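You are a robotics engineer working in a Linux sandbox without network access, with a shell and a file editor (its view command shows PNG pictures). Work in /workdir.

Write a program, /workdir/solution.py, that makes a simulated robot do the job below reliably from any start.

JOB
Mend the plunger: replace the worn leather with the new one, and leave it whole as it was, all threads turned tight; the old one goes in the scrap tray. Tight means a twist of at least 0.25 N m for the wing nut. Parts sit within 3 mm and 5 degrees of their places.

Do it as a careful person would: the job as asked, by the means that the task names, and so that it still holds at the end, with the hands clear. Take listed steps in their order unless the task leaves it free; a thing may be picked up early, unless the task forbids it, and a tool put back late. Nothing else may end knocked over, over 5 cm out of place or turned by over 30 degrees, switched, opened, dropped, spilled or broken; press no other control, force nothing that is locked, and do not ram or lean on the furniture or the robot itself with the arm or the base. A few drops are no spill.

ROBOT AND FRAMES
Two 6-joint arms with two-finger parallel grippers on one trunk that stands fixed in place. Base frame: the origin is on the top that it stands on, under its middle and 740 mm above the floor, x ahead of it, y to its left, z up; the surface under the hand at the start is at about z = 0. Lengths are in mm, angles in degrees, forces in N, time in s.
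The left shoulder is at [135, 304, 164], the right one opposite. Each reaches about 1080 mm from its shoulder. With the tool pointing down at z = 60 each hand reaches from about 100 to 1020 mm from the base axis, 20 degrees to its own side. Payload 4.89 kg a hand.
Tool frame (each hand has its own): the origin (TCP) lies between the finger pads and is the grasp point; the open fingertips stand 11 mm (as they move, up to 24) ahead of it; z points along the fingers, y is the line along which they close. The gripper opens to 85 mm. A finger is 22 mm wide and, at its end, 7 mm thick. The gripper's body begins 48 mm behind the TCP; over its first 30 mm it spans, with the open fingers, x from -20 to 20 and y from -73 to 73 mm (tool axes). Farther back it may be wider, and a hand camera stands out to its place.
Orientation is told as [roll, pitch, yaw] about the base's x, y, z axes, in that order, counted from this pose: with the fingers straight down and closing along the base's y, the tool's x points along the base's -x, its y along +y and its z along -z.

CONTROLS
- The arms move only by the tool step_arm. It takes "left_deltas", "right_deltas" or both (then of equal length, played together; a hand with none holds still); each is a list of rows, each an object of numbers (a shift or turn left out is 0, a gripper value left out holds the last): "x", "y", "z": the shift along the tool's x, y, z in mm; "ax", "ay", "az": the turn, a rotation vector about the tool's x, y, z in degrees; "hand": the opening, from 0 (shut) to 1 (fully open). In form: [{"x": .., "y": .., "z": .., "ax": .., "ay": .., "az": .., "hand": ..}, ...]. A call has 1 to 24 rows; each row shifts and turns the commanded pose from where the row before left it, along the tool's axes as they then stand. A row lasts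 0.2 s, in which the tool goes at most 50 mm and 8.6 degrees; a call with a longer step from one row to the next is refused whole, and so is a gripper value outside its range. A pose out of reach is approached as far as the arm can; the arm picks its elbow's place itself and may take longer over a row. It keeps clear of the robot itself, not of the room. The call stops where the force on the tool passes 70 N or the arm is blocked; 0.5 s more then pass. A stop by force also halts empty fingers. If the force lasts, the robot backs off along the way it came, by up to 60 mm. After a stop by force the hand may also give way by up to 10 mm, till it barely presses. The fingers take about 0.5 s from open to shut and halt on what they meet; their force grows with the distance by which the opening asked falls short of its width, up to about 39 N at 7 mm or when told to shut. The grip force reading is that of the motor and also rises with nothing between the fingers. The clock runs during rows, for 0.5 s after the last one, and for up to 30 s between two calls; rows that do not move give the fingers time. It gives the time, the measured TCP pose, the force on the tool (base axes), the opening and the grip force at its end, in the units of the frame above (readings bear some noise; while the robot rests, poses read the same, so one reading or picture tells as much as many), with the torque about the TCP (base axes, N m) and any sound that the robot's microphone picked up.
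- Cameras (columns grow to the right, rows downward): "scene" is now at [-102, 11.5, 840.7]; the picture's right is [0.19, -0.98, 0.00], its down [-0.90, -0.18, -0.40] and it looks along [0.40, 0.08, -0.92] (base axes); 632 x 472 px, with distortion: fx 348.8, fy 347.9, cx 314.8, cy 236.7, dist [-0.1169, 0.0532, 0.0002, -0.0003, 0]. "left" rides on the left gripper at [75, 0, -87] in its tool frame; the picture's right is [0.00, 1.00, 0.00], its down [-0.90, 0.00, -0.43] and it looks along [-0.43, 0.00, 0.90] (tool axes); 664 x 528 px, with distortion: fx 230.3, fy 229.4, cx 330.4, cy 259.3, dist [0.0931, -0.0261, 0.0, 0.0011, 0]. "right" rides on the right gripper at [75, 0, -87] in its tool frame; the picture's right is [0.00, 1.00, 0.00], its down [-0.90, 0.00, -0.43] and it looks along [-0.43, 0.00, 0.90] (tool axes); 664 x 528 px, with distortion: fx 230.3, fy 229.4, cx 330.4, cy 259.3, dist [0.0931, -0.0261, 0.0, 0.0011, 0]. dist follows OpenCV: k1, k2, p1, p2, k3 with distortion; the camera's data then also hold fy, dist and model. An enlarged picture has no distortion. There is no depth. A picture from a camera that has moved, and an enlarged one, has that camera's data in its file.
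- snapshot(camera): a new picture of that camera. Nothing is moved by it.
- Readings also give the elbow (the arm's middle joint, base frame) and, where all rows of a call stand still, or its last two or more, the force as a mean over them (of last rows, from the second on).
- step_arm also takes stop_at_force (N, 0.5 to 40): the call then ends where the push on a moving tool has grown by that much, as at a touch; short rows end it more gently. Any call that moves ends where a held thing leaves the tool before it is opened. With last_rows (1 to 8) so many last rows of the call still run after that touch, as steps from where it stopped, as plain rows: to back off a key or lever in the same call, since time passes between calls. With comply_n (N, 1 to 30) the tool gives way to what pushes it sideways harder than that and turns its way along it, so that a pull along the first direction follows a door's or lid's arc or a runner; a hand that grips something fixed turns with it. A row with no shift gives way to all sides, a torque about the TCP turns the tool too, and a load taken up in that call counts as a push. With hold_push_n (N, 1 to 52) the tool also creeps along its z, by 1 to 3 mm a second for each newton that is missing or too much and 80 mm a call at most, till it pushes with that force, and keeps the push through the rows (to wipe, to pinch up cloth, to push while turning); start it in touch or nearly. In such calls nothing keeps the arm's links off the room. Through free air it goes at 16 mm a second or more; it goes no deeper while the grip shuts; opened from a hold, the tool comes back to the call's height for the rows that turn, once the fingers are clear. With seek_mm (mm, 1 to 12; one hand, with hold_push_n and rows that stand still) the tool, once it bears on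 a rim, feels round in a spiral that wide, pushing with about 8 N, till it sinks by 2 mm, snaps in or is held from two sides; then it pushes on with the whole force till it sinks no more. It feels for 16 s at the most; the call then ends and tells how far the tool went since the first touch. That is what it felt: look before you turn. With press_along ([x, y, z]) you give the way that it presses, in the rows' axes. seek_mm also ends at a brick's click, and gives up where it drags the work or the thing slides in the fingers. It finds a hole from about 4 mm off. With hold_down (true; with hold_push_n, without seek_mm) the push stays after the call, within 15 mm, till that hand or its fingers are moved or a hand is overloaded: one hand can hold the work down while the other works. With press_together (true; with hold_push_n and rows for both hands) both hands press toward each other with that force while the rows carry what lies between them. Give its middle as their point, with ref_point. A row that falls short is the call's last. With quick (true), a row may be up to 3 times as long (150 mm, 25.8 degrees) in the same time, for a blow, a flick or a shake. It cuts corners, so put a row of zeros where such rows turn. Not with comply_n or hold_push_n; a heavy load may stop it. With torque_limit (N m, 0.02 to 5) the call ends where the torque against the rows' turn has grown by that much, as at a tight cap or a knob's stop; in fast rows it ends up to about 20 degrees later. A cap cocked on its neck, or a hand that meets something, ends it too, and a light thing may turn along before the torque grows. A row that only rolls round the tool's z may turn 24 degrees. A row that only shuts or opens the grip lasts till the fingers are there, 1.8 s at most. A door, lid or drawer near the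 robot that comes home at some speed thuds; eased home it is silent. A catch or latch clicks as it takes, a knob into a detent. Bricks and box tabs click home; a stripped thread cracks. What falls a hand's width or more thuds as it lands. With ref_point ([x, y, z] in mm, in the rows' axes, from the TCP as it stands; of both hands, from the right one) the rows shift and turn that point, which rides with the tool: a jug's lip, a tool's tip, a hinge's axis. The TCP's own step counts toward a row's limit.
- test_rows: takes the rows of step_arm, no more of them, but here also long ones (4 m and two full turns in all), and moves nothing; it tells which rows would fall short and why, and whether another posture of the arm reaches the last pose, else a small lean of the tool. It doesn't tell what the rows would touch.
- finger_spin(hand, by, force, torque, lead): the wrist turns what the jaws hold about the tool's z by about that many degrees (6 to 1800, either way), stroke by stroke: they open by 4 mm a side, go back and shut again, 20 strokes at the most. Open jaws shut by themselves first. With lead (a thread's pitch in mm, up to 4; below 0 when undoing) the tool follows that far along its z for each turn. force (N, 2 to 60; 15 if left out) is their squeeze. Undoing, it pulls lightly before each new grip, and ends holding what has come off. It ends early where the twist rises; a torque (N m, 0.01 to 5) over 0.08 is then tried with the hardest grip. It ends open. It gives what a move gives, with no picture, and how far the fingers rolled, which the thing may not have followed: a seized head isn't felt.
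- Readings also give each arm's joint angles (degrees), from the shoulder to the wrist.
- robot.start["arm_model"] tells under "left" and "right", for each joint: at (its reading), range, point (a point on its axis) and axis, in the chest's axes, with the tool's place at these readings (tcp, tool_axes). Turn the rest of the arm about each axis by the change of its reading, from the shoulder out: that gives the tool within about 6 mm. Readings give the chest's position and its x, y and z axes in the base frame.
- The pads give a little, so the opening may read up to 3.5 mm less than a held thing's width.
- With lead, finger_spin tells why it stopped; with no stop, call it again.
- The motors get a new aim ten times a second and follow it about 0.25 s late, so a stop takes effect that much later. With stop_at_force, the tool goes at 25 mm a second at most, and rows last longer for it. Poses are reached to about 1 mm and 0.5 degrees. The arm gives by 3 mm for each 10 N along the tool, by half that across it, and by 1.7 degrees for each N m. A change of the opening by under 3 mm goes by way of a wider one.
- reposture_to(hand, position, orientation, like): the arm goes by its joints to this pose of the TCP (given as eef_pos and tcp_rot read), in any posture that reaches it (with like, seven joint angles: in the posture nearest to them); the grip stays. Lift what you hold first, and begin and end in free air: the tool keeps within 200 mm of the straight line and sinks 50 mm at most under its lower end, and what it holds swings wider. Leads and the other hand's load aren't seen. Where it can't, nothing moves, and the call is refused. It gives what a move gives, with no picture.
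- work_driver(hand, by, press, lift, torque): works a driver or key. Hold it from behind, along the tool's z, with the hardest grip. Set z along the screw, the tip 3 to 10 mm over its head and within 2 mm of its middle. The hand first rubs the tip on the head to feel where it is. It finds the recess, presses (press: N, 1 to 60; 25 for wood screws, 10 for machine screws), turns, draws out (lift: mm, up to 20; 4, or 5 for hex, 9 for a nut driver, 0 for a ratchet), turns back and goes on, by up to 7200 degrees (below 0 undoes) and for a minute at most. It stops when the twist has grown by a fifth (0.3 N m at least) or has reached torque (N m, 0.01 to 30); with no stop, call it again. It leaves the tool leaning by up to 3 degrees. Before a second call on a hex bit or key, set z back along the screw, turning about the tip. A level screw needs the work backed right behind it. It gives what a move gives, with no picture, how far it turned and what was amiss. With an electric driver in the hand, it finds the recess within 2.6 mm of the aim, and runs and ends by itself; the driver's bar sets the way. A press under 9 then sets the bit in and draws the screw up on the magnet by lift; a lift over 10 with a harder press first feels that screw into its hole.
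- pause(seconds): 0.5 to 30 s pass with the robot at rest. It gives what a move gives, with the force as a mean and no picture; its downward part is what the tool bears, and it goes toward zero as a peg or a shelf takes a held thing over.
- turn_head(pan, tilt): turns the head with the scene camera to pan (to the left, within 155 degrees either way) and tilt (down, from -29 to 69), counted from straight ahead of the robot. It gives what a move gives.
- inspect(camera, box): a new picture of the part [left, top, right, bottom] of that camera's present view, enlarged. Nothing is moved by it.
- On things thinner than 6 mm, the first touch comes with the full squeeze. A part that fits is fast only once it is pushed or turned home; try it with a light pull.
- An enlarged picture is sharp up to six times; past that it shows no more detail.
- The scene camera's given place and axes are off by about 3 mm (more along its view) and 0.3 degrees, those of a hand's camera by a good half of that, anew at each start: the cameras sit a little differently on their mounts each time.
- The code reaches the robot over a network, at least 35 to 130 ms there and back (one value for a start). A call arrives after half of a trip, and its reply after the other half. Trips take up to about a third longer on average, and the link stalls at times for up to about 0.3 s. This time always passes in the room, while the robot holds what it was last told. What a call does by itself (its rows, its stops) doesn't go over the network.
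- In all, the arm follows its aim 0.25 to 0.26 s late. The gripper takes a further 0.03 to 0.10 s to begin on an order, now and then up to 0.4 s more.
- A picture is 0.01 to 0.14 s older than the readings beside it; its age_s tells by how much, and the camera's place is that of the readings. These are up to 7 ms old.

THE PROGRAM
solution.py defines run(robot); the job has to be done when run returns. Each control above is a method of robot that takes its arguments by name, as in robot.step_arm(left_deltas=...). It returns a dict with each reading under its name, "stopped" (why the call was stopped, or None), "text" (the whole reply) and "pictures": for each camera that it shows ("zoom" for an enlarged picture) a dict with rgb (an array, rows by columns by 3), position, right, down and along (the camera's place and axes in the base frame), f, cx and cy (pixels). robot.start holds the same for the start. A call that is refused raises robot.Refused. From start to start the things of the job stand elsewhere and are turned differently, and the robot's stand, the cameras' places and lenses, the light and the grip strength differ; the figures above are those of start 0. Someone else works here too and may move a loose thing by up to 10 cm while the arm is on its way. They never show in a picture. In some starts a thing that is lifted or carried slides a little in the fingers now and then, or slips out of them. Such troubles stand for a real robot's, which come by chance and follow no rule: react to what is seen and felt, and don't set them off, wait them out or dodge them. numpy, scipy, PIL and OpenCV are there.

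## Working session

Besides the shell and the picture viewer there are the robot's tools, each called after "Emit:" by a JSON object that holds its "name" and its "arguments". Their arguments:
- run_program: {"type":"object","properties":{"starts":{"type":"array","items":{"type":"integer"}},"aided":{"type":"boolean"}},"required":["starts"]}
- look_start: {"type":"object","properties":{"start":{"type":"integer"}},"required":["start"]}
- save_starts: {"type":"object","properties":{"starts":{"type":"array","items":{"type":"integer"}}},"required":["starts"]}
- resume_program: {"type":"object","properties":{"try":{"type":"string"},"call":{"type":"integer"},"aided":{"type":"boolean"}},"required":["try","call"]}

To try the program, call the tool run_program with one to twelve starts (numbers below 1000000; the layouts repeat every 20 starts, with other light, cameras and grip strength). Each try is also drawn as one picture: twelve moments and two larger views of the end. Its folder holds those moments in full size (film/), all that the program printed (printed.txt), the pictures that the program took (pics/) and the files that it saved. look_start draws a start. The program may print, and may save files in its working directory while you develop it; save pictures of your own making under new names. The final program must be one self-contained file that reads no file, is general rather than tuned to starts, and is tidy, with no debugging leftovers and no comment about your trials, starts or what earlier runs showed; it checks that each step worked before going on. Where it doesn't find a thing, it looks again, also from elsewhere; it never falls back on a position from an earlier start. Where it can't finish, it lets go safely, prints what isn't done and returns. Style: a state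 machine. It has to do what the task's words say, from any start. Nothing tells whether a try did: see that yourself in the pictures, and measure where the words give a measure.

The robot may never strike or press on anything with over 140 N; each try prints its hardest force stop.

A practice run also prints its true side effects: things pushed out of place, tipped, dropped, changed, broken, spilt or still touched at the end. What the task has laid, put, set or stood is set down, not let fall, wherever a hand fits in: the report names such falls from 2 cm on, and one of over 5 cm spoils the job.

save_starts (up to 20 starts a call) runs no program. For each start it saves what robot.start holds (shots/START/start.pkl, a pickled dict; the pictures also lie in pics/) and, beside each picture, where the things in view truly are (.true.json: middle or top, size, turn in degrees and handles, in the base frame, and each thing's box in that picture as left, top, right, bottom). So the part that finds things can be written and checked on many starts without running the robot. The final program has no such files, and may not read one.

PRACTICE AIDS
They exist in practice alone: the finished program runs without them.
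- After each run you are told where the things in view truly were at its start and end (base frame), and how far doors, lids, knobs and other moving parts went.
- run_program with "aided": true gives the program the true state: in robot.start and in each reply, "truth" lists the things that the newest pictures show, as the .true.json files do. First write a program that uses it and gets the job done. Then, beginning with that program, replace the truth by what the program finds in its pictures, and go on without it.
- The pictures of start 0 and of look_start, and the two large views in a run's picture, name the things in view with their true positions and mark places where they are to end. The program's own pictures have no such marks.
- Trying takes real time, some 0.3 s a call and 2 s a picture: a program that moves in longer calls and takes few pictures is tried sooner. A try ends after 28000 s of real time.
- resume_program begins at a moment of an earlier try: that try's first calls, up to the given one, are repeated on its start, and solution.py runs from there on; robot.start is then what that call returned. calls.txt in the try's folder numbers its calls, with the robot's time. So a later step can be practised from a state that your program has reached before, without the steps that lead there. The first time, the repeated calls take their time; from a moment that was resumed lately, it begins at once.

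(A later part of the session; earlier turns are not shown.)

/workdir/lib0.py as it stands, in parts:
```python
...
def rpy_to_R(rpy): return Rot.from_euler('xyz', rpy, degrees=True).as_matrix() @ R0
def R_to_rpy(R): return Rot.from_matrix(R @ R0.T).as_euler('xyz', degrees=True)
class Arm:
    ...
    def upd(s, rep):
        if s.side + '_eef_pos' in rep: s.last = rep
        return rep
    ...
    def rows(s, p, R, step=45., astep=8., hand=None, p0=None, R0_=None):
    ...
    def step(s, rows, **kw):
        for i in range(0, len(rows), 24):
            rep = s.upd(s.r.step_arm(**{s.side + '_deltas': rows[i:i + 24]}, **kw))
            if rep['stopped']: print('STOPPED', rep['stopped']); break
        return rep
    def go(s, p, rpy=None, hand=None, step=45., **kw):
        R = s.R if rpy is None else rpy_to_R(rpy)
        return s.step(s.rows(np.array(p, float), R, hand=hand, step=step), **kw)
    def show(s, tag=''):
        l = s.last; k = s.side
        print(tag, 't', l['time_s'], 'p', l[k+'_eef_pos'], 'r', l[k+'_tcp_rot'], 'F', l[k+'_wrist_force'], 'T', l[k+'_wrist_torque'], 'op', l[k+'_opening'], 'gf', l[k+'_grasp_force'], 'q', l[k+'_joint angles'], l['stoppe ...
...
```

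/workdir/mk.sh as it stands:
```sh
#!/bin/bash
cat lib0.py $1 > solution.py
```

```bash
cd /workdir/runs/003_start0; ls -R . ; cat calls.txt; head -c 3000 printed.txt
```

```text
.:
calls.txt
film
film.png
pics
printed.txt
solution.py

./film:
00_0s.png
01_0s.png
02_6s.png
03_6s.png
04_6s.png
05_6s.png
06_12s.png
07_12s.png
08_12s.png
09_12s.png
10_12s.png
11_12s.png

./pics:
000_left.json
000_left.png
000_right.json
000_right.png
000_scene.json
000_scene.png
001_zoom.json
001_zoom.png
002_zoom.json
002_zoom.png
003_zoom.json
003_zoom.png
004_zoom.json
004_zoom.png
005_zoom.json
005_zoom.png
007_right.json
007_right.png
009_right.json
009_right.png
010_zoom.json
010_zoom.png
014_right.json
014_right.png
015_zoom.json
015_zoom.png
019_right.json
019_right.png
020_zoom.json
020_zoom.png
1 0.1 s inspect
2 0.2 s inspect
3 0.3 s inspect
4 0.3 s inspect
5 0.4 s inspect
6 2.0 s step_arm
7 2.0 s snapshot
8 3.4 s step_arm
9 3.5 s snapshot
10 3.5 s inspect
11 4.9 s step_arm
12 5.9 s step_arm
13 5.9 s snapshot
14 6.0 s inspect
15 7.5 s step_arm
16 8.9 s step_arm
17 10.2 s step_arm
18 10.3 s snapshot
19 10.3 s inspect
20 11.7 s step_arm
['Refused', 'start']
[{'name': 'new leather', 'centre': [317.0, 287.0, 8.0], 'size': [56.0, 56.0, 16.0], 'yaw': -13.0, 'tilt': 0, 'foot_top_z': [0.0, 16.0]}, {'name': 'follower', 'centre': [300.0, 150.0, 81.0], 'size': [46.0, 46.0, 27.0], 'yaw': -90.0, 'tilt': 0, 'foot_top_z': [68.0, 94.0]}, {'name': 'wing nut', 'centre': [300.0, 150.0, 105.0], 'size': [42.0, 17.0, 22.0], 'yaw': -90.0, 'tilt': 0, 'foot_top_z': [94.0, 116.0]}, {'name': 'worn leather', 'centre': [300.0, 150.0, 72.0], 'size': [56.0, 56.0, 16.0], 'yaw': -90.0, 'tilt': 0, 'foot_top_z': [64.0, 80.0]}, {'name': 'scrap tray', 'top': [265.0, -115.0, 4.0], 'size': [136.0, 106.0], 'yaw': -115.0},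 {'name': 'pump barrel', 'centre': [662.0, 580.0, 140.0], 'size': [124.0, 193.0, 280.0], 'yaw': -55.0, 'tilt': 0, 'foot_top_z': [0.0, 280.0]}, {'name': 'leaflet', 'centre': [552.0, 155.0, 133.0], 'size': [420.0, 193.0, 265.0], 'yaw': -87.0, 'tilt': 0, 'foot_top_z': [0.0, 265.0]}, {'name': 'scrap tray', 'centre': [265.0, -115.0, 11.0], 'size': [150.0, 120.0, 22.0], 'yaw': -115.0, 'tilt': 0, 'foot_top_z': [0.0, 22.0]}]
3.31 times; it has an f, cx and cy of its own
dict_keys(['stopped', 'text', '3.31 times; it has an f, cx and cy of its own', 'truth', 'pictures']) dict_keys(['zoom'])
{'position': array([-102. ,   11.5,  840.7]), 'right': array([ 0.1948, -0.9808,  0.    ]), 'down': array([-0.8974, -0.1783, -0.4035]), 'along': array([ 0.3958,  0.0786, -0.915 ]), 'f': 1155.9, 'cx': 315.0, 'cy': 644.4, 'age_s': 0.039, 'rgb': (472, 632, 3)}
 t 2.0 p [329.2, 99.8, 330.7] r [-0.1, -0.1, 0.0] F [-0.5, -0.6, 0.4] T [0.0, -0.03, -0.02] op 85.0 gf 0.2 q [49.5, 10.6, 0.0, 80.7, 91.3, 90.2, 49.5] None
time_s: 2.0
left_eef_pos: [542.6, 574.0, 320.3]
left_tcp_rot: [0.0, 0.0, 0.0]
left_wrist_force: [-0.3, 0.6, -0.1]
left_wrist_torque: [0.0, -0.04, -0.01]
left_opening: 85.2
left_grasp_force: 0.1
left_joint angles: [-33.0, -0.3, 0.0, 94.2, 93.9, 90.0, -33.0]
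left_elbow: [62.7, 411.9, 591.0]
right_eef_pos: [329.2, 99.8, 330.7]
right_tcp_rot: [-0.1, -0.1, 0.0]
right_wrist_force: [-0.5, -0.6, 0.4]
right_wrist_torque: [0.0, -0.03, -0.02]
right_opening: 85.0
right_grasp_force: 0.2
right_joint angles: [49.5, 10.6, 0.0, 80.7, 91.3, 90.2, 49.5]
right_elbow: [107.6, -357.2, 583.4]
right joints allow a turn about the tool's z of: [120.0, -220.0]
chest position: [-0.1, 0.0, 164.0]
chest axes: [[1.0, 0.0, 0.0], [0.0, 1.0, 0.0], [0.0, 0.0, 1.0]]
head pan, tilt: [11.2, 66.2]
dict_keys(['stopped', 'text', 'time_s', 'left_eef_pos', 'left_tcp_rot', 'left_wrist_force', 'left_wrist_torque', 'left_opening', 'left_grasp_force', 'left_joint angles', 'left_elbow', 'right_eef_pos', 'right_tcp_rot', 'right_wrist_force', 'right_wrist_torque', 'right_opening', 'right_grasp_force', 'right_joint angles', 'right_elbow', "right joints allow a turn about the tool's z of", 'chest position', 'chest axes', 'head pan, tilt', 'truth', 'pictures']) dict_keys([])
taken
dict_keys(['stopped', 'text', 'taken', 'truth', 'pictures']) dict_keys(['right'])
 t 3.4 p
```

```bash
cd /workdir; cat > mont.py <<'EOF'
import sys,cv2,numpy as np
# mont.py out cols width files...
out=sys.argv[1]; cols=int(sys.argv[2]); w=int(sys.argv[3]); fs=sys.argv[4:]
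ims=[]
for f in fs:
    im=cv2.imread(f); h=int(w*0.8)
    s=min(w/im.shape[1],h/im.shape[0]); im=cv2.resize(im,None,fx=s,fy=s,interpolation=cv2.INTER_AREA if s<1 else cv2.INTER_CUBIC)
    c=np.zeros((h,w,3),np.uint8); im=im[:h,:w]; c[:im.shape[0],:im.shape[1]]=im
    p=f.split('/'); lab=(p[-3]+' ' if len(p)>2 else '')+p[-1][:-4]
    cv2.putText(c,lab,(4,h-6),0,0.45,(0,255,255),1); ims.append(c)
while len(ims)%cols: ims.append(np.zeros_like(ims[0]))
cv2.imwrite(out,np.vstack([np.hstack(ims[i:i+cols]) for i in range(0,len(ims),cols)]))
EOF
P=runs/003_start0/pics; python3 mont.py tmp/m.jpg 2 660 $P/001_zoom.png $P/002_zoom.png $P/003_zoom.png $P/004_zoom.png;  python3 mont.py tmp/m2.jpg 3 640 $P/007_right.png $P/009_right.png $P/010_zoom.png $P/014_right.png $P/015_zoom.png $P/020_zoom.png
```

```text
(no output)
```

View /workdir/tmp/m.jpg

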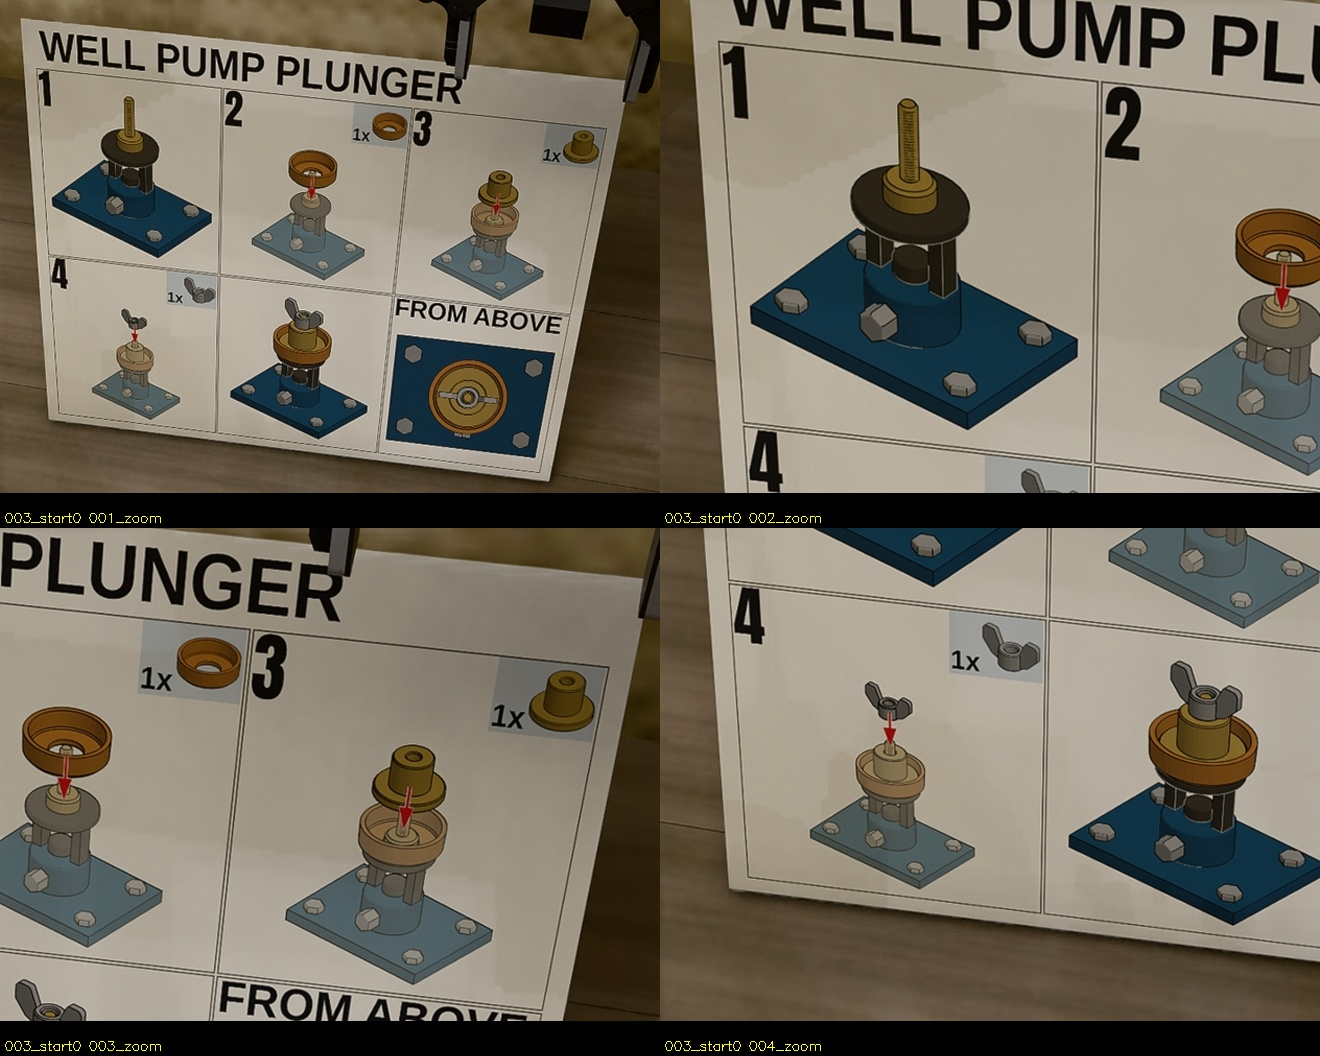

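View /workdir/tmp/m2.jpg

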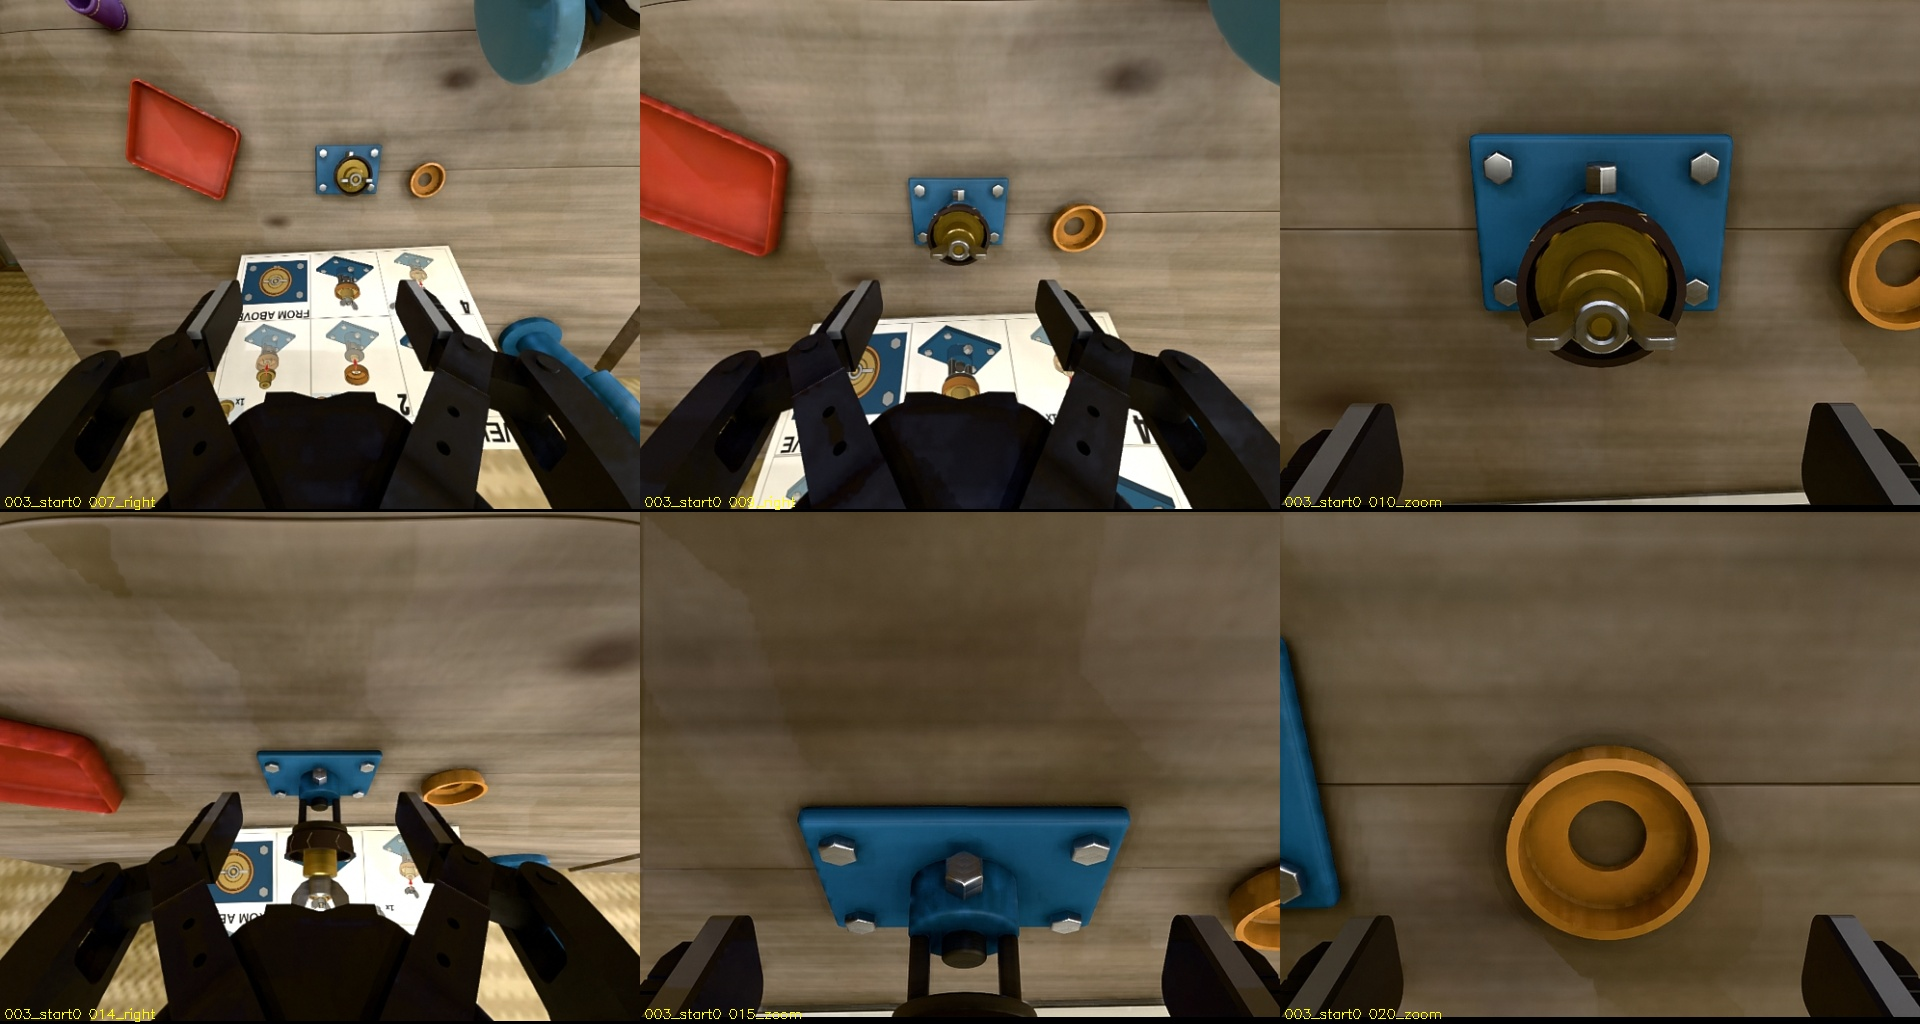

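```bash
cd /workdir; cat >> lib0.py <<'EOF'
def look_pose(cam, target):
    cam = np.array(cam, float); a = np.array(target, float) - cam; a /= np.linalg.norm(a)
    d = np.array([0, 0, 1.0]) - a[2] * a; d /= np.linalg.norm(d); r = np.cross(d, a)
    C = np.array([[0, 1, 0], [-0.9029, 0, -0.4298], [-0.4298, 0, 0.9029]]).T
    R = np.stack([r, d, a], 1) @ C.T
    R = Rot.from_matrix(R).as_matrix()
    return cam - R @ np.array([75, 0, -87.]), R
def tr(rep, names=('wing nut', 'follower', 'worn leather', 'new leather')):
    for t in rep.get('truth', []):
        if t['name'] in names: print('   truth', t)
def extra(rep):
    print('   |', ' | '.join(l for l in rep['text'].split('\n') if not l.startswith(('left_', 'right_', 'chest', 'head', 'time'))))
EOF
cat > e2.py <<'EOF'
def run(robot):
    A = Arm(robot, 'right'); B = Arm(robot, 'left')
    p, R = look_pose([330, 330, 108], [300, 150, 100])
    print(p, R_to_rpy(R))
    B.go([p[0], p[1] + 40, 320], [0, 0, -90]); B.show()
    B.step(B.rows(p + [0, 0, 100], R)); B.show()
    B.step(B.rows(p, R)); B.show()
    def obs():
        r = robot.inspect(camera='left', box=[260, 200, 400, 312]); tr(r, ('wing nut',))
    obs()
    A.go([300, 150, 384], [0, 0, 0]); A.go([300, 150, 200], [0, 0, 90], hand=0.6); A.show()
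    robot.inspect(camera='right', box=[270, 170, 390, 266])
    A.go([300, 150, 140], [0, 0, 90]); A.show()
    robot.inspect(camera='right', box=[270, 200, 390, 296])
    obs()
    A.step([dict(hand=0.2)] * 4); A.show()
    obs()
    A.step([dict(hand=0.0)] * 4); A.show()
    obs()
    A.step([dict(hand=0.65)] * 4); A.show()
    obs()
EOF
./mk.sh e2.py
```

```text
(no output)
```

Emit:
{"name": "run_program", "arguments": {"starts": [0], "aided": true}}

```text
start 0: the program ran to its end; ended at 17 s after 16 calls; force stops 0; side effects: none; picture: runs/004_start0/film.png
truly, at the start (base frame, mm): new leather middle [317.0, 287.0, 8.0], turned -13.0 degrees; follower middle [300.0, 150.0, 81.0], turned -90.0 degrees; wing nut middle [300.0, 150.0, 105.0], turned -90.0 degrees; worn leather middle [300.0, 150.0, 72.0], turned -90.0 degrees; scrap tray top [265.0, -115.0, 4.0], turned -115.0 degrees; pump barrel middle [662.0, 580.0, 140.0], turned -55.0 degrees; leaflet middle [552.0, 155.0, 133.0], turned -87.0 degrees; scrap tray middle [265.0, -115.0, 11.0], turned -115.0 degrees
truly, at the end (base frame, mm): new leather middle [317.0, 287.0, 8.0], turned -13.0 degrees; follower middle [300.0, 150.0, 81.0], turned -90.0 degrees; wing nut middle [300.0, 150.0, 105.0], turned -90.0 degrees; worn leather middle [300.0, 150.0, 72.0], turned -90.0 degrees; scrap tray top [265.0, -115.0, 4.0], turned -115.0 degrees; leaflet middle [552.0, 155.0, 133.0], turned -87.0 degrees; scrap tray middle [265.0, -115.0, 11.0], turned -115.0 degrees; woven grip middle [110.0, -170.0, 28.0], turned -77.0 degrees
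[311.58540808 219.51244847 133.44413019] [ 2.54444375e-14 -6.20343136e+01 -9.94623222e+01]
 t 3.0 p [310.9, 259.8, 320.4] r [0.2, 0.2, -90.0] F [-0.8, 0.5, 0.5] T [0.0, -0.02, -0.02] op 85.2 gf 0.0 q [6.1, -31.9, 0.0, 116.4, 84.7, 90.2, -83.9] None
 t 5.3 p [311.8, 219.4, 233.9] r [-0.1, -62.1, -99.5] F [-0.5, 0.4, -0.1] T [0.01, -0.01, 0.02] op 85.2 gf 0.1 q [-29.8, -25.2, 0.0, 133.8, 58.3, 46.9, -150.3] None
 t 6.5 p [310.9, 218.6, 132.8] r [-0.2, -62.4, -99.4] F [-0.5, 0.0, -0.1] T [-0.03, -0.01, 0.0] op 85.2 gf 0.0 q [-29.8, -14.8, 0.0, 145.0, 79.5, 46.9, -150.6] None
   truth {'name': 'wing nut', 'centre': [300.0, 150.0, 105.0], 'size': [42.0, 17.0, 22.0], 'yaw': -90.0, 'tilt': 0, 'foot_top_z': [94.0, 116.0]}
 t 11.2 p [300.4, 150.3, 200.8] r [0.1, -0.3, 90.0] F [0.2, -0.4, 0.1] T [0.03, -0.03, 0.0] op 51.2 gf 0.1 q [54.6, 18.1, 0.0, 90.6, 108.8, 89.7, -35.4] None
 t 12.3 p [299.3, 149.1, 140.2] r [0.1, 0.3, 89.9] F [0.2, 0.6, 0.4] T [0.03, 0.03, -0.02] op 51.2 gf 0.0 q [54.7, 21.3, 0.0, 95.5, 116.6, 90.1, -35.2] None
   truth {'name': 'wing nut', 'centre': [300.0, 150.0, 105.0], 'size': [42.0, 17.0, 22.0], 'yaw': -90.0, 'tilt': 0, 'foot_top_z': [94.0, 116.0]}
 t 14.0 p [299.2, 149.0, 140.2] r [0.1, 0.3, 89.9] F [0.0, 0.2, -0.3] T [0.02, -0.04, -0.02] op 17.0 gf 0.0 q [54.7, 21.3, 0.0, 95.6, 116.6, 90.1, -35.2] None
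   truth {'name': 'wing nut', 'centre': [300.0, 150.0, 105.0], 'size': [42.0, 17.0, 22.0], 'yaw': -90.0, 'tilt': 0, 'foot_top_z': [94.0, 116.0]}
 t 15.6 p [299.2, 149.0, 140.2] r [0.1, 0.3, 89.9] F [0.4, -0.4, -1.4] T [0.01, -0.01, 0.0] op 0.2 gf 29.7 q [54.7, 21.3, 0.0, 95.6, 116.6, 90.1, -35.2] None
   truth {'name': 'wing nut', 'centre': [300.0, 150.0, 105.0], 'size': [42.0, 17.0, 22.0], 'yaw': -90.0, 'tilt': 0, 'foot_top_z': [94.0, 116.0]}
 t 17.4 p [299.2, 149.0, 140.2] r [0.1, 0.3, 89.9] F [0.3, 0.6, 0.1] T [0.03, 0.0, -0.01] op 55.0 gf 0.1 q [54.7, 21.3, 0.0, 95.6, 116.6, 90.1, -35.2] None
   truth {'name': 'wing nut', 'centre': [300.0, 150.0, 105.0], 'size': [42.0, 17.0, 22.0], 'yaw': -90.0, 'tilt': 0, 'foot_top_z': [94.0, 116.0]}
```

```bash
cd /workdir; P=runs/004_start0/pics; python3 mont.py tmp/m.jpg 3 640 $(ls $P/*zoom.png | head -6); ls $P; cat $(ls $P/*zoom.json | head -1)
```

```text
000_left.json
000_left.png
000_right.json
000_right.png
000_scene.json
000_scene.png
005_zoom.json
005_zoom.png
009_zoom.json
009_zoom.png
011_zoom.json
011_zoom.png
012_zoom.json
012_zoom.png
014_zoom.json
014_zoom.png
016_zoom.json
016_zoom.png
019_zoom.json
019_zoom.png
{"position": [329.3, 329.4, 106.3], "right": [0.9857, -0.1684, -0.0019], "down": [-0.0046, -0.0378, 0.9993], "along": [-0.1683, -0.985, -0.0381], "f": 1078.0, "cx": 334.0, "cy": 276.9, "age_s": 0.047}
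```

View /workdir/tmp/m.jpg

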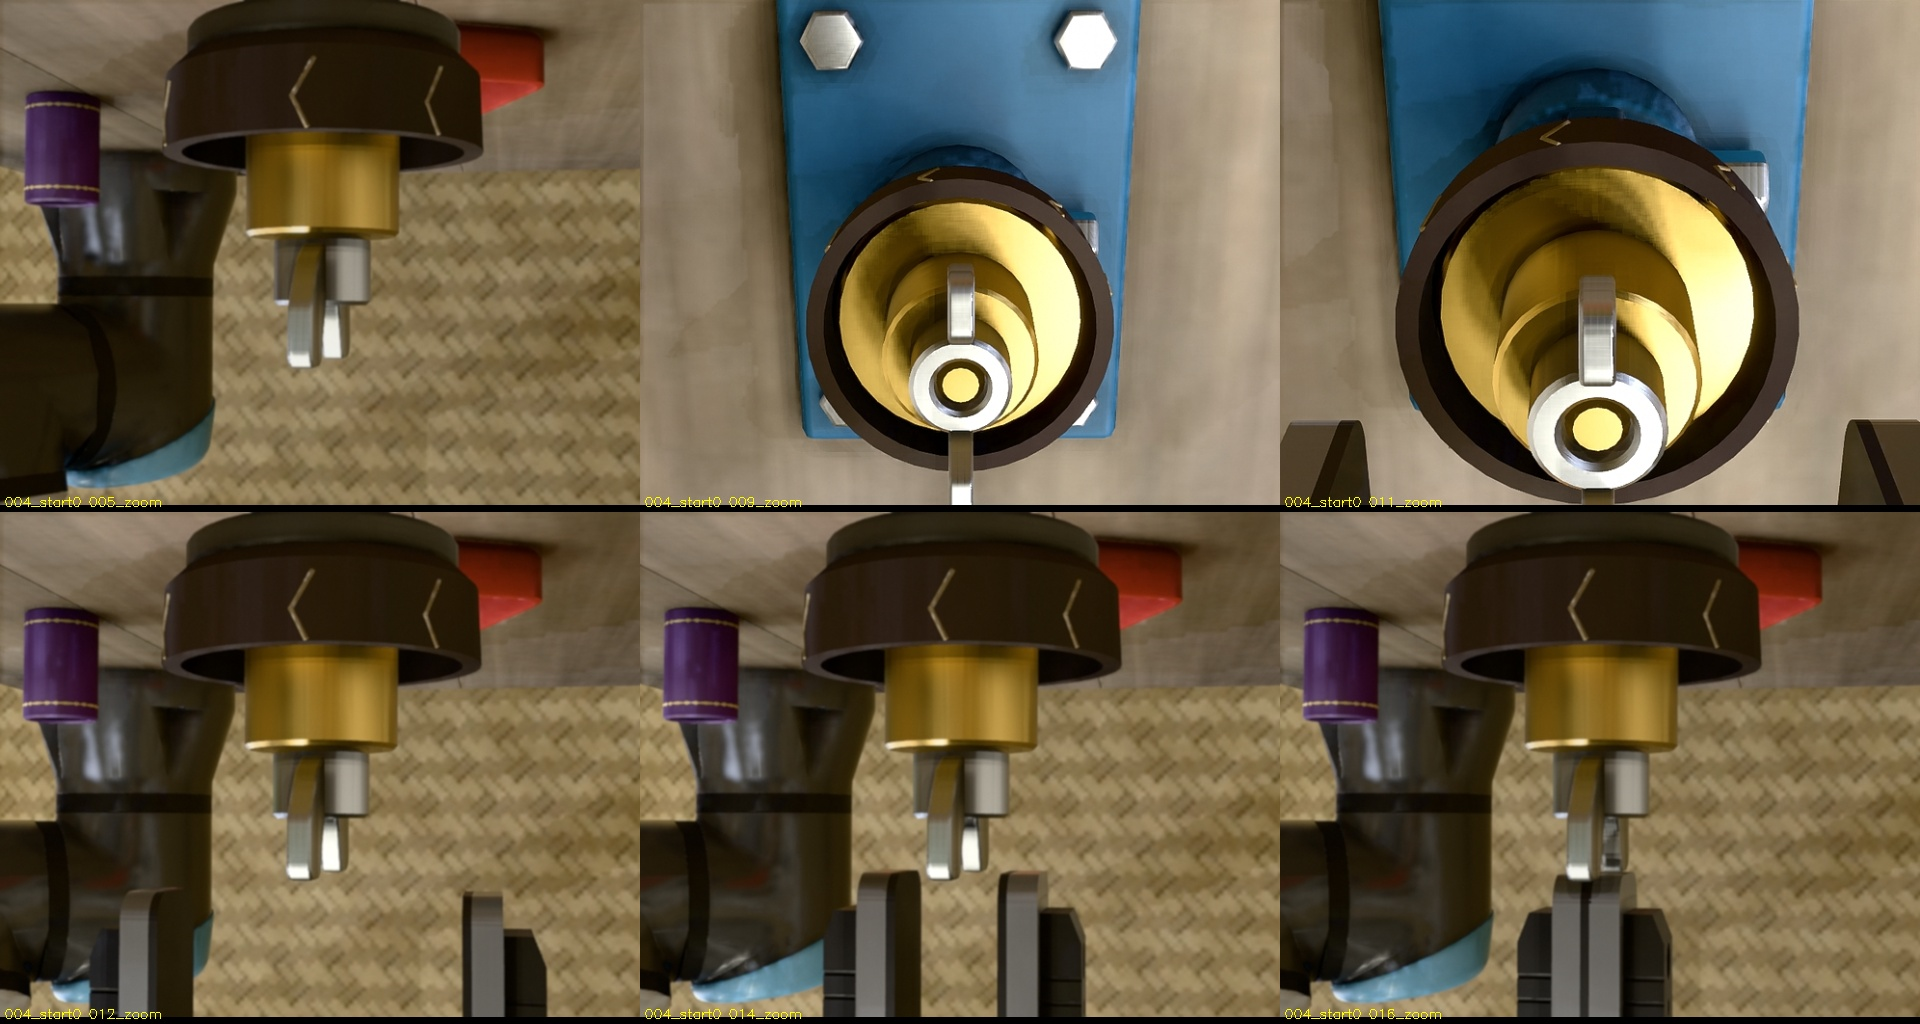

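```bash
cd /workdir; cat > e3.py <<'EOF'
def run(robot):
    A = Arm(robot, 'right'); B = Arm(robot, 'left')
    B.upd(robot.start); A.upd(robot.start)
    def obs():
        r = robot.inspect(camera='left', box=[260, 200, 400, 312]); tr(r, ('wing nut',))
    A.go([300, 150, 160], [0, 0, -90], hand=0.6); A.show()
    for i in range(4):
        A.go([300, 150, 160], [0, 0, -90]); A.show('corr')
    for i in range(3):
        A.step([dict(x=0.0)]); A.show('zero')
    for i in range(4):
        A.step([dict(x=0.5)]); A.show('x.5')
    for i in range(4):
        A.step([dict(x=-0.5)]); A.show('x-.5')
    for i in range(3):
        A.step([dict(z=10)]); A.show('z10')
    for i in range(3):
        A.step([dict(z=-10)]); A.show('z-10')
    for i in range(2):
        A.step([dict(az=-22.5)]*8); A.show('180')
        A.step([dict(az=22.5)]*8); A.show('-180')
    for i in range(2):
        A.go([300, 150, 121], [0, 0, -90]); A.show('corr')
    obs()
    r = A.step([dict(hand=0)]); A.show('shut'); extra(r)
    obs()
    for i in range(6):
        r = A.step([dict(az=-5)]); A.show('t5'); extra(r); tr(r, ('wing nut',))
    for i in range(5):
        r = A.step([dict(az=-15)]*2); A.show('t30'); extra(r); tr(r, ('wing nut',))
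    obs()
EOF
./mk.sh e3.py
```

```text
(no output)
```

Emit:
{"name": "resume_program", "arguments": {"try": "004_start0", "call": 6, "aided": true}}

```text
start 0: the program ran to its end; ended at 55 s after 43 calls; force stops 0; side effects: plunger nut is still touched; picture: runs/005_start0/film.png
truly, at the start (base frame, mm): new leather middle [317.0, 287.0, 8.0], turned -13.0 degrees; follower middle [300.0, 150.0, 81.0], turned -90.0 degrees; wing nut middle [300.0, 150.0, 105.0], turned -90.0 degrees; worn leather middle [300.0, 150.0, 72.0], turned -90.0 degrees; scrap tray top [265.0, -115.0, 4.0], turned -115.0 degrees; pump barrel middle [662.0, 580.0, 140.0], turned -55.0 degrees; leaflet middle [552.0, 155.0, 133.0], turned -87.0 degrees; scrap tray middle [265.0, -115.0, 11.0], turned -115.0 degrees
truly, at the end (base frame, mm): new leather middle [317.0, 287.0, 8.0], turned -13.0 degrees; follower middle [300.0, 150.0, 81.0], turned -90.0 degrees; wing nut middle [300.0, 150.0, 106.0], turned 90.0 degrees; worn leather middle [300.0, 150.0, 72.0], turned -90.0 degrees; scrap tray top [265.0, -115.0, 4.0], turned -115.0 degrees; leaflet middle [552.0, 155.0, 133.0], turned -87.0 degrees; scrap tray middle [265.0, -115.0, 11.0], turned -115.0 degrees; woven grip middle [110.0, -170.0, 28.0], turned -77.0 degrees
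150.0, 105.0], 'size': [42.0, 17.0, 22.0], 'yaw': -65.0, 'tilt': 0, 'foot_top_z': [94.0, 116.0]}
t5 t 49.7 p [300.0, 149.7, 121.9] r [0.1, 0.1, -59.9] F [-0.2, -1.0, 2.2] T [-0.01, -0.01, -0.09] op 16.9 gf 38.5 q [54.6, 22.4, 0.0, 97.2, 119.7, 90.0, 114.5] None
   | right joints allow a turn about the tool's z of: [60.0, -290.0]
   truth {'name': 'wing nut', 'centre': [300.0, 150.0, 105.0], 'size': [42.0, 17.0, 22.0], 'yaw': -60.0, 'tilt': 0, 'foot_top_z': [94.0, 116.0]}
t30 t 50.6 p [300.1, 149.8, 122.0] r [0.1, 0.1, -29.6] F [0.6, -0.5, 2.8] T [-0.01, 0.03, -0.04] op 16.9 gf 38.4 q [54.6, 22.4, 0.0, 97.1, 119.6, 89.9, 84.2] None
   | right joints allow a turn about the tool's z of: [90.0, -260.0]
   truth {'name': 'wing nut', 'centre': [300.0, 150.0, 106.0], 'size': [42.0, 17.0, 22.0], 'yaw': -30.0, 'tilt': 0, 'foot_top_z': [95.0, 117.0]}
t30 t 51.6 p [300.1, 149.9, 122.1] r [0.3, -0.2, 0.6] F [-0.1, 0.8, 2.7] T [-0.01, 0.03, -0.06] op 16.9 gf 39.2 q [54.6, 22.3, 0.0, 97.3, 119.9, 90.0, 54.1] None
   | right joints allow a turn about the tool's z of: [120.0, -230.0]
   truth {'name': 'wing nut', 'centre': [300.0, 150.0, 106.0], 'size': [42.0, 17.0, 22.0], 'yaw': 0.0, 'tilt': 0, 'foot_top_z': [95.0, 117.0]}
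t30 t 52.6 p [300.2, 150.0, 122.3] r [0.2, -0.3, 30.4] F [-1.0, 3.3, 1.9] T [-0.02, -0.04, -0.02] op 16.9 gf 38.7 q [54.6, 22.3, 0.0, 97.3, 119.9, 89.9, 24.2] None
   | right joints allow a turn about the tool's z of: [150.0, -200.0]
   truth {'name': 'wing nut', 'centre': [300.0, 150.0, 106.0], 'size': [42.0, 17.0, 22.0], 'yaw': 30.0, 'tilt': 0, 'foot_top_z': [95.0, 117.0]}
t30 t 53.5 p [300.1, 150.2, 122.4] r [0.1, -0.2, 60.2] F [0.0, 2.8, 1.6] T [0.18, 0.07, -0.01] op 16.9 gf 38.6 q [54.6, 22.4, 0.0, 97.1, 119.6, 89.9, -5.6] None
   | right joints allow a turn about the tool's z of: [180.0, -170.0]
   truth {'name': 'wing nut', 'centre': [300.0, 150.0, 106.0], 'size': [42.0, 17.0, 22.0], 'yaw': 60.0, 'tilt': 0, 'foot_top_z': [95.0, 117.0]}
t30 t 54.7 p [300.0, 150.1, 122.4] r [-0.1, -0.3, 90.4] F [0.2, 3.3, 1.9] T [0.1, 0.1, -0.04] op 16.9 gf 38.7 q [54.6, 22.3, 0.0, 97.2, 119.8, 89.9, -35.8] None
   | right joints allow a turn about the tool's z of: [210.0, -140.0]
   truth {'name': 'wing nut', 'centre': [300.0, 150.0, 106.0], 'size': [42.0, 17.0, 22.0], 'yaw': 90.0, 'tilt': 0, 'foot_top_z': [95.0, 117.0]}
   truth {'name': 'wing nut', 'centre': [300.0, 150.0, 106.0], 'size': [42.0, 17.0, 22.0], 'yaw': 90.0, 'tilt': 0, 'foot_top_z': [95.0, 117.0]}
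```

```bash
cd /workdir; grep -v "joints allow" runs/005_start0/printed.txt | sed -e 's/ q \[.*\]//' -e "s/'size.*'yaw'/yaw/" | head -48;  P=runs/005_start0/pics; python3 mont.py tmp/m.jpg 3 500 $(ls $P/*zoom.png | tail -3)
```

```text
 t 15.6 p [298.4, 151.0, 168.3] r [0.5, -0.2, -129.6] F [-0.3, 0.7, -0.5] T [-0.02, 0.0, -0.01] op 51.2 gf 0.2 None
corr t 16.3 p [297.4, 151.9, 168.4] r [0.5, -0.2, -129.7] F [0.2, 0.4, 0.1] T [0.03, -0.02, -0.02] op 51.2 gf 0.1 None
corr t 17.1 p [297.4, 151.9, 168.4] r [0.4, -0.2, -129.7] F [-0.3, -1.0, 0.4] T [0.0, -0.01, -0.03] op 51.2 gf 0.0 None
corr t 17.9 p [296.6, 152.6, 168.3] r [0.9, -0.2, -129.4] F [0.4, -0.4, -0.4] T [0.04, 0.02, 0.07] op 51.2 gf 0.1 None
corr t 18.6 p [295.5, 153.1, 168.2] r [0.9, -0.2, -129.3] F [0.3, -0.4, -0.1] T [0.0, 0.01, 0.0] op 51.2 gf 0.1 None
zero t 19.4 p [295.6, 153.1, 168.2] r [0.9, -0.2, -129.4] F [-0.4, -0.1, -0.4] T [0.01, 0.02, 0.03] op 51.2 gf 0.1 None
zero t 20.1 p [295.5, 153.1, 168.2] r [0.9, -0.2, -129.3] F [-1.4, 0.7, -0.7] T [-0.01, -0.02, 0.0] op 51.2 gf 0.1 None
zero t 20.9 p [295.5, 153.1, 168.2] r [0.9, -0.2, -129.4] F [-0.1, 0.5, 0.4] T [-0.01, 0.0, 0.02] op 51.2 gf 0.1 None
x.5 t 21.7 p [296.4, 154.6, 168.6] r [0.9, -0.2, -129.4] F [0.4, -0.4, -1.4] T [-0.01, 0.04, -0.01] op 51.2 gf 0.0 None
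x.5 t 22.4 p [296.1, 154.2, 168.7] r [0.9, -0.2, -129.4] F [1.0, -0.1, 0.0] T [0.0, 0.01, 0.02] op 51.2 gf 0.0 None
x.5 t 23.2 p [296.7, 155.0, 168.6] r [0.9, -0.2, -129.4] F [0.6, 0.4, -0.4] T [-0.02, 0.03, 0.02] op 51.2 gf 0.1 None
x.5 t 23.9 p [296.6, 154.8, 168.6] r [0.9, -0.2, -129.4] F [-0.5, 0.1, -0.4] T [0.02, -0.02, -0.03] op 51.2 gf 0.1 None
x-.5 t 24.7 p [296.6, 154.8, 168.6] r [0.9, -0.2, -129.3] F [-0.3, -0.6, 0.5] T [-0.03, 0.01, 0.05] op 51.2 gf 0.0 None
x-.5 t 25.5 p [296.6, 154.8, 168.6] r [0.9, -0.2, -129.3] F [0.1, 0.0, 0.3] T [-0.01, 0.0, 0.0] op 51.2 gf 0.1 None
x-.5 t 26.2 p [295.8, 153.7, 168.5] r [0.9, -0.2, -129.3] F [-0.3, -0.2, 0.2] T [0.01, 0.0, 0.03] op 51.2 gf 0.0 None
x-.5 t 27.0 p [295.8, 153.7, 168.5] r [0.9, -0.2, -129.3] F [-0.6, 0.1, -0.1] T [0.0, -0.03, 0.02] op 51.2 gf 0.1 None
z10 t 27.7 p [295.7, 153.1, 158.4] r [0.9, -0.2, -129.3] F [-0.5, 0.0, -0.1] T [0.03, 0.04, -0.03] op 51.2 gf 0.1 None
z10 t 28.5 p [296.0, 153.1, 148.4] r [0.9, -0.2, -129.4] F [0.4, 0.1, 0.0] T [-0.02, 0.01, -0.03] op 51.2 gf 0.1 None
z10 t 29.3 p [296.0, 153.1, 138.9] r [0.9, -0.2, -129.4] F [-1.2, -0.2, 0.5] T [0.02, 0.0, -0.01] op 51.2 gf 0.1 None
z-10 t 30.0 p [296.0, 153.2, 149.1] r [0.9, -0.2, -129.3] F [-0.1, 0.5, 0.4] T [-0.04, 0.01, -0.03] op 51.2 gf 0.2 None
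z-10 t 30.8 p [296.0, 152.9, 159.6] r [0.9, -0.1, -129.3] F [-0.1, -0.9, 0.4] T [0.03, 0.03, 0.01] op 51.2 gf 0.0 None
z-10 t 31.5 p [295.9, 152.6, 168.6] r [0.9, -0.2, -129.3] F [0.1, 0.7, 1.0] T [0.0, 0.01, 0.04] op 51.2 gf 0.0 None
180 t 32.3 p [294.7, 153.8, 168.8] r [0.9, -0.2, -128.8] F [0.6, -0.7, 0.4] T [-0.03, 0.01, 0.01] op 51.2 gf 0.1 None
-180 t 34.5 p [295.0, 154.0, 168.7] r [-1.1, 0.3, 50.8] F [-0.2, -0.1, -1.1] T [0.03, 0.0, -0.02] op 51.2 gf 0.0 None
180 t 36.6 p [294.9, 154.2, 168.8] r [1.2, -0.1, -129.0] F [-0.1, 0.1, 0.1] T [-0.02, -0.02, 0.02] op 51.2 gf 0.1 None
-180 t 38.8 p [294.6, 154.1, 168.4] r [-1.2, 0.1, 50.9] F [-0.4, 1.1, -0.9] T [0.01, 0.0, 0.02] op 51.2 gf 0.0 None
corr t 43.0 p [300.0, 150.5, 121.4] r [-0.3, 0.0, -90.2] F [0.3, -0.1, 0.4] T [0.01, 0.04, -0.02] op 51.2 gf 0.0 None
corr t 43.7 p [300.2, 149.7, 121.6] r [0.2, 0.1, -89.6] F [0.4, 1.5, 0.2] T [0.04, 0.0, -0.01] op 51.2 gf 0.0 None
   truth {'name': 'wing nut', 'centre': [300.0, 150.0, 105.0], yaw: -90.0, 'tilt': 0, 'foot_top_z': [94.0, 116.0]}
shut t 45.0 p [299.9, 149.7, 121.8] r [0.2, 0.1, -89.5] F [-1.7, 0.4, 0.8] T [0.0, 0.01, 0.02] op 16.9 gf 38.9 None
   truth {'name': 'wing nut', 'centre': [300.0, 150.0, 105.0], yaw: -90.0, 'tilt': 0, 'foot_top_z': [94.0, 116.0]}
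t5 t 45.8 p [299.9, 149.7, 121.8] r [0.2, 0.1, -85.0] F [-0.6, 1.1, 0.4] T [-0.04, 0.01, -0.05] op 16.9 gf 38.3 None
   truth {'name': 'wing nut', 'centre': [300.0, 150.0, 105.0], yaw: -85.0, 'tilt': 0, 'foot_top_z': [94.0, 116.0]}
t5 t 46.6 p [299.9, 149.7, 121.8] r [0.2, 0.1, -79.7] F [0.1, 0.0, 0.7] T [0.0, 0.01, -0.04] op 16.9 gf 38.5 None
   truth {'name': 'wing nut', 'centre': [300.0, 150.0, 105.0], yaw: -80.0, 'tilt': 0, 'foot_top_z': [94.0, 116.0]}
t5 t 47.4 p [299.9, 149.7, 121.8] r [0.2, 0.1, -74.9] F [0.2, -0.7, -0.2] T [0.0, -0.01, -0.02] op 16.9 gf 38.3 None
   truth {'name': 'wing nut', 'centre': [300.0, 150.0, 105.0], yaw: -75.0, 'tilt': 0, 'foot_top_z': [94.0, 116.0]}
t5 t 48.2 p [300.0, 149.7, 121.8] r [0.2, 0.1, -69.7] F [-0.8, -0.7, 2.8] T [-0.03, 0.02, -0.06] op 16.9 gf 39.3 None
   truth {'name': 'wing nut', 'centre': [300.0, 150.0, 105.0], yaw: -70.0, 'tilt': 0, 'foot_top_z': [94.0, 116.0]}
t5 t 48.9 p [300.0, 149.7, 121.9] r [0.1, 0.1, -64.7] F [-0.3, -0.2, 2.9] T [-0.01, -0.01, -0.1] op 16.9 gf 38.8 None
   truth {'name': 'wing nut', 'centre': [300.0, 150.0, 105.0], yaw: -65.0, 'tilt': 0, 'foot_top_z': [94.0, 116.0]}
t5 t 49.7 p [300.0, 149.7, 121.9] r [0.1, 0.1, -59.9] F [-0.2, -1.0, 2.2] T [-0.01, -0.01, -0.09] op 16.9 gf 38.5 None
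   truth {'name': 'wing nut', 'centre': [300.0, 150.0, 105.0], yaw: -60.0, 'tilt': 0, 'foot_top_z': [94.0, 116.0]}
t30 t 50.6 p [300.1, 149.8, 122.0] r [0.1, 0.1, -29.6] F [0.6, -0.5, 2.8] T [-0.01, 0.03, -0.04] op 16.9 gf 38.4 None
   truth {'name': 'wing nut', 'centre': [300.0, 150.0, 106.0], yaw: -30.0, 'tilt': 0, 'foot_top_z': [95.0, 117.0]}
t30 t 51.6 p [300.1, 149.9, 122.1] r [0.3, -0.2, 0.6] F [-0.1, 0.8, 2.7] T [-0.01, 0.03, -0.06] op 16.9 gf 39.2 None
   truth {'name': 'wing nut', 'centre': [300.0, 150.0, 106.0], yaw: 0.0, 'tilt': 0, 'foot_top_z': [95.0, 117.0]}
t30 t 52.6 p [300.2, 150.0, 122.3] r [0.2, -0.3, 30.4] F [-1.0, 3.3, 1.9] T [-0.02, -0.04, -0.02] op 16.9 gf 38.7 None
```

View /workdir/tmp/m.jpg

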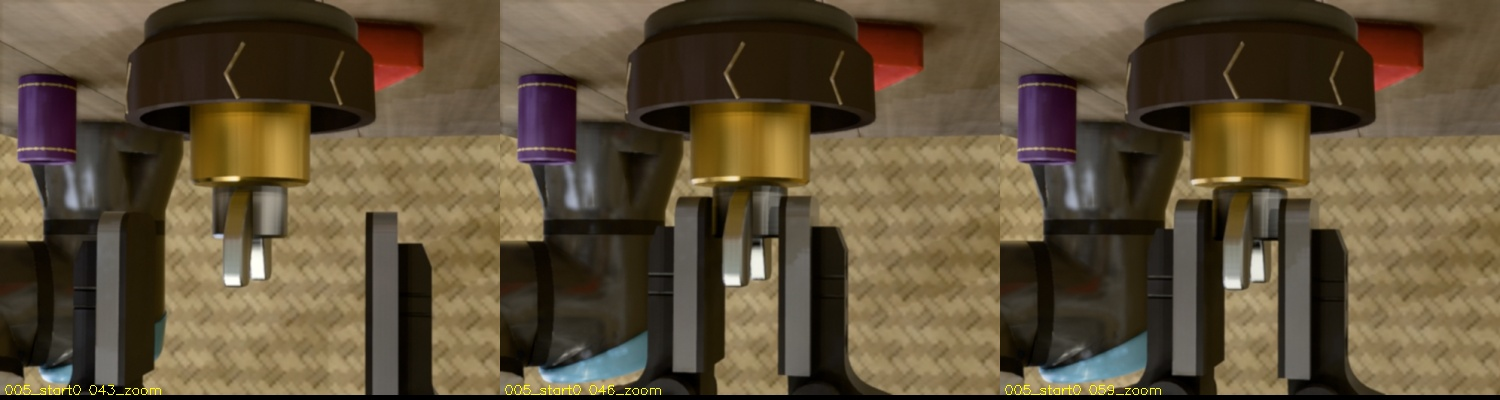

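```bash
cd /workdir; cat >> lib0.py <<'EOF'
def wrap(a): return (a + 180) % 360 - 180
def yaw_of(A):
    q = A.last[A.side + '_joint angles']
    rough = q[0] - q[6] if A.side == 'right' else q[6] - q[0]
    return rough + wrap(A.last[A.side + '_tcp_rot'][2] - rough)
def mv(A, p, yaw=None, hand=None, step=45., fine=0, **kw):
    p = np.array(p, float)
    for it in range(1 + fine):
        y0 = yaw_of(A); y1 = y0 if yaw is None else yaw; yaw = y1
        p0 = A.p; Ra = A.R
        if it and np.linalg.norm(p - p0) < 0.35 and np.linalg.norm(Rot.from_matrix(Ra.T @ rpy_to_R([0, 0, y1])).as_rotvec(degrees=True)) < 0.35: break
        n = int(max(1, np.ceil(np.linalg.norm(p - p0) / step), np.ceil(abs(y1 - y0) / 8)))
        rows = []
        for i in range(1, n + 1):
            Rb = rpy_to_R([0, 0, y0 + (y1 - y0) * i / n])
            d = Ra.T @ (p - p0) / n; rv = Rot.from_matrix(Ra.T @ Rb).as_rotvec(degrees=True)
            row = dict(x=d[0], y=d[1], z=d[2], ax=rv[0], ay=rv[1], az=rv[2])
            if hand is not None: row['hand'] = hand
            rows.append({k: float(v) for k, v in row.items()}); Ra = Rb
        r = A.step(rows, **kw)
    return r
def sh(A, tag='', r=None, names=('wing nut',)):
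    l = A.last; k = A.side
    t = ''
    for x in l.get('truth', []):
        if x['name'] in names: t += f" [{x['name']} {x['centre']} y{x['yaw']} t{x['tilt']}]"
    e = ' | '.join(s for s in l['text'].split('\n') if not s.startswith(('left', 'right', 'chest', 'head', 'time')))
    print(tag, 't', l['time_s'], 'p', l[k+'_eef_pos'], 'r', l[k+'_tcp_rot'], 'F', l[k+'_wrist_force'], 'T', l[k+'_wrist_torque'], 'op', l[k+'_opening'], 'gf', l[k+'_grasp_force'], t, e)
EOF
cat > e4.py <<'EOF'
def run(robot):
    A = Arm(robot, 'right')
    def obs(): r = robot.inspect(camera='left', box=[260, 220, 400, 332])
    A.upd(robot.pause(seconds=0.5)); sh(A, 'start')
    z = A.p[2]
    for k in range(14):
        A.step([dict(hand=0.62)]); 
        A.step([dict(az=22.5)] * 8)
        mv(A, [300, 150, z], -90, fine=1); sh(A, 'back')
        A.step([dict(hand=0.0)]); sh(A, 'shut')
        A.step([dict(az=-22.5, z=-0.1)] * 8); sh(A, 'turned %d' % k)
        A.step([dict(z=-1.5), {}, {}]); sh(A, 'pull')
        obs()
        if A.last['right_wrist_force'][2] > -1.5:
            A.step([dict(z=-2), {}, {}]); sh(A, 'pull2')
            if A.last['right_wrist_force'][2] > -1.5: break
            A.step([dict(z=2)])
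        A.step([dict(z=1.5)])
        z = A.p[2]
    A.step([dict(z=-10), {}, {}]); sh(A, 'lift'); obs()
    A.step([dict(z=-10), {}, {}]); sh(A, 'lift'); obs()
    robot.inspect(camera='right', box=[270, 200, 390, 296])
    robot.snapshot(camera='right')
EOF
./mk.sh e4.py
```

```text
(no output)
```

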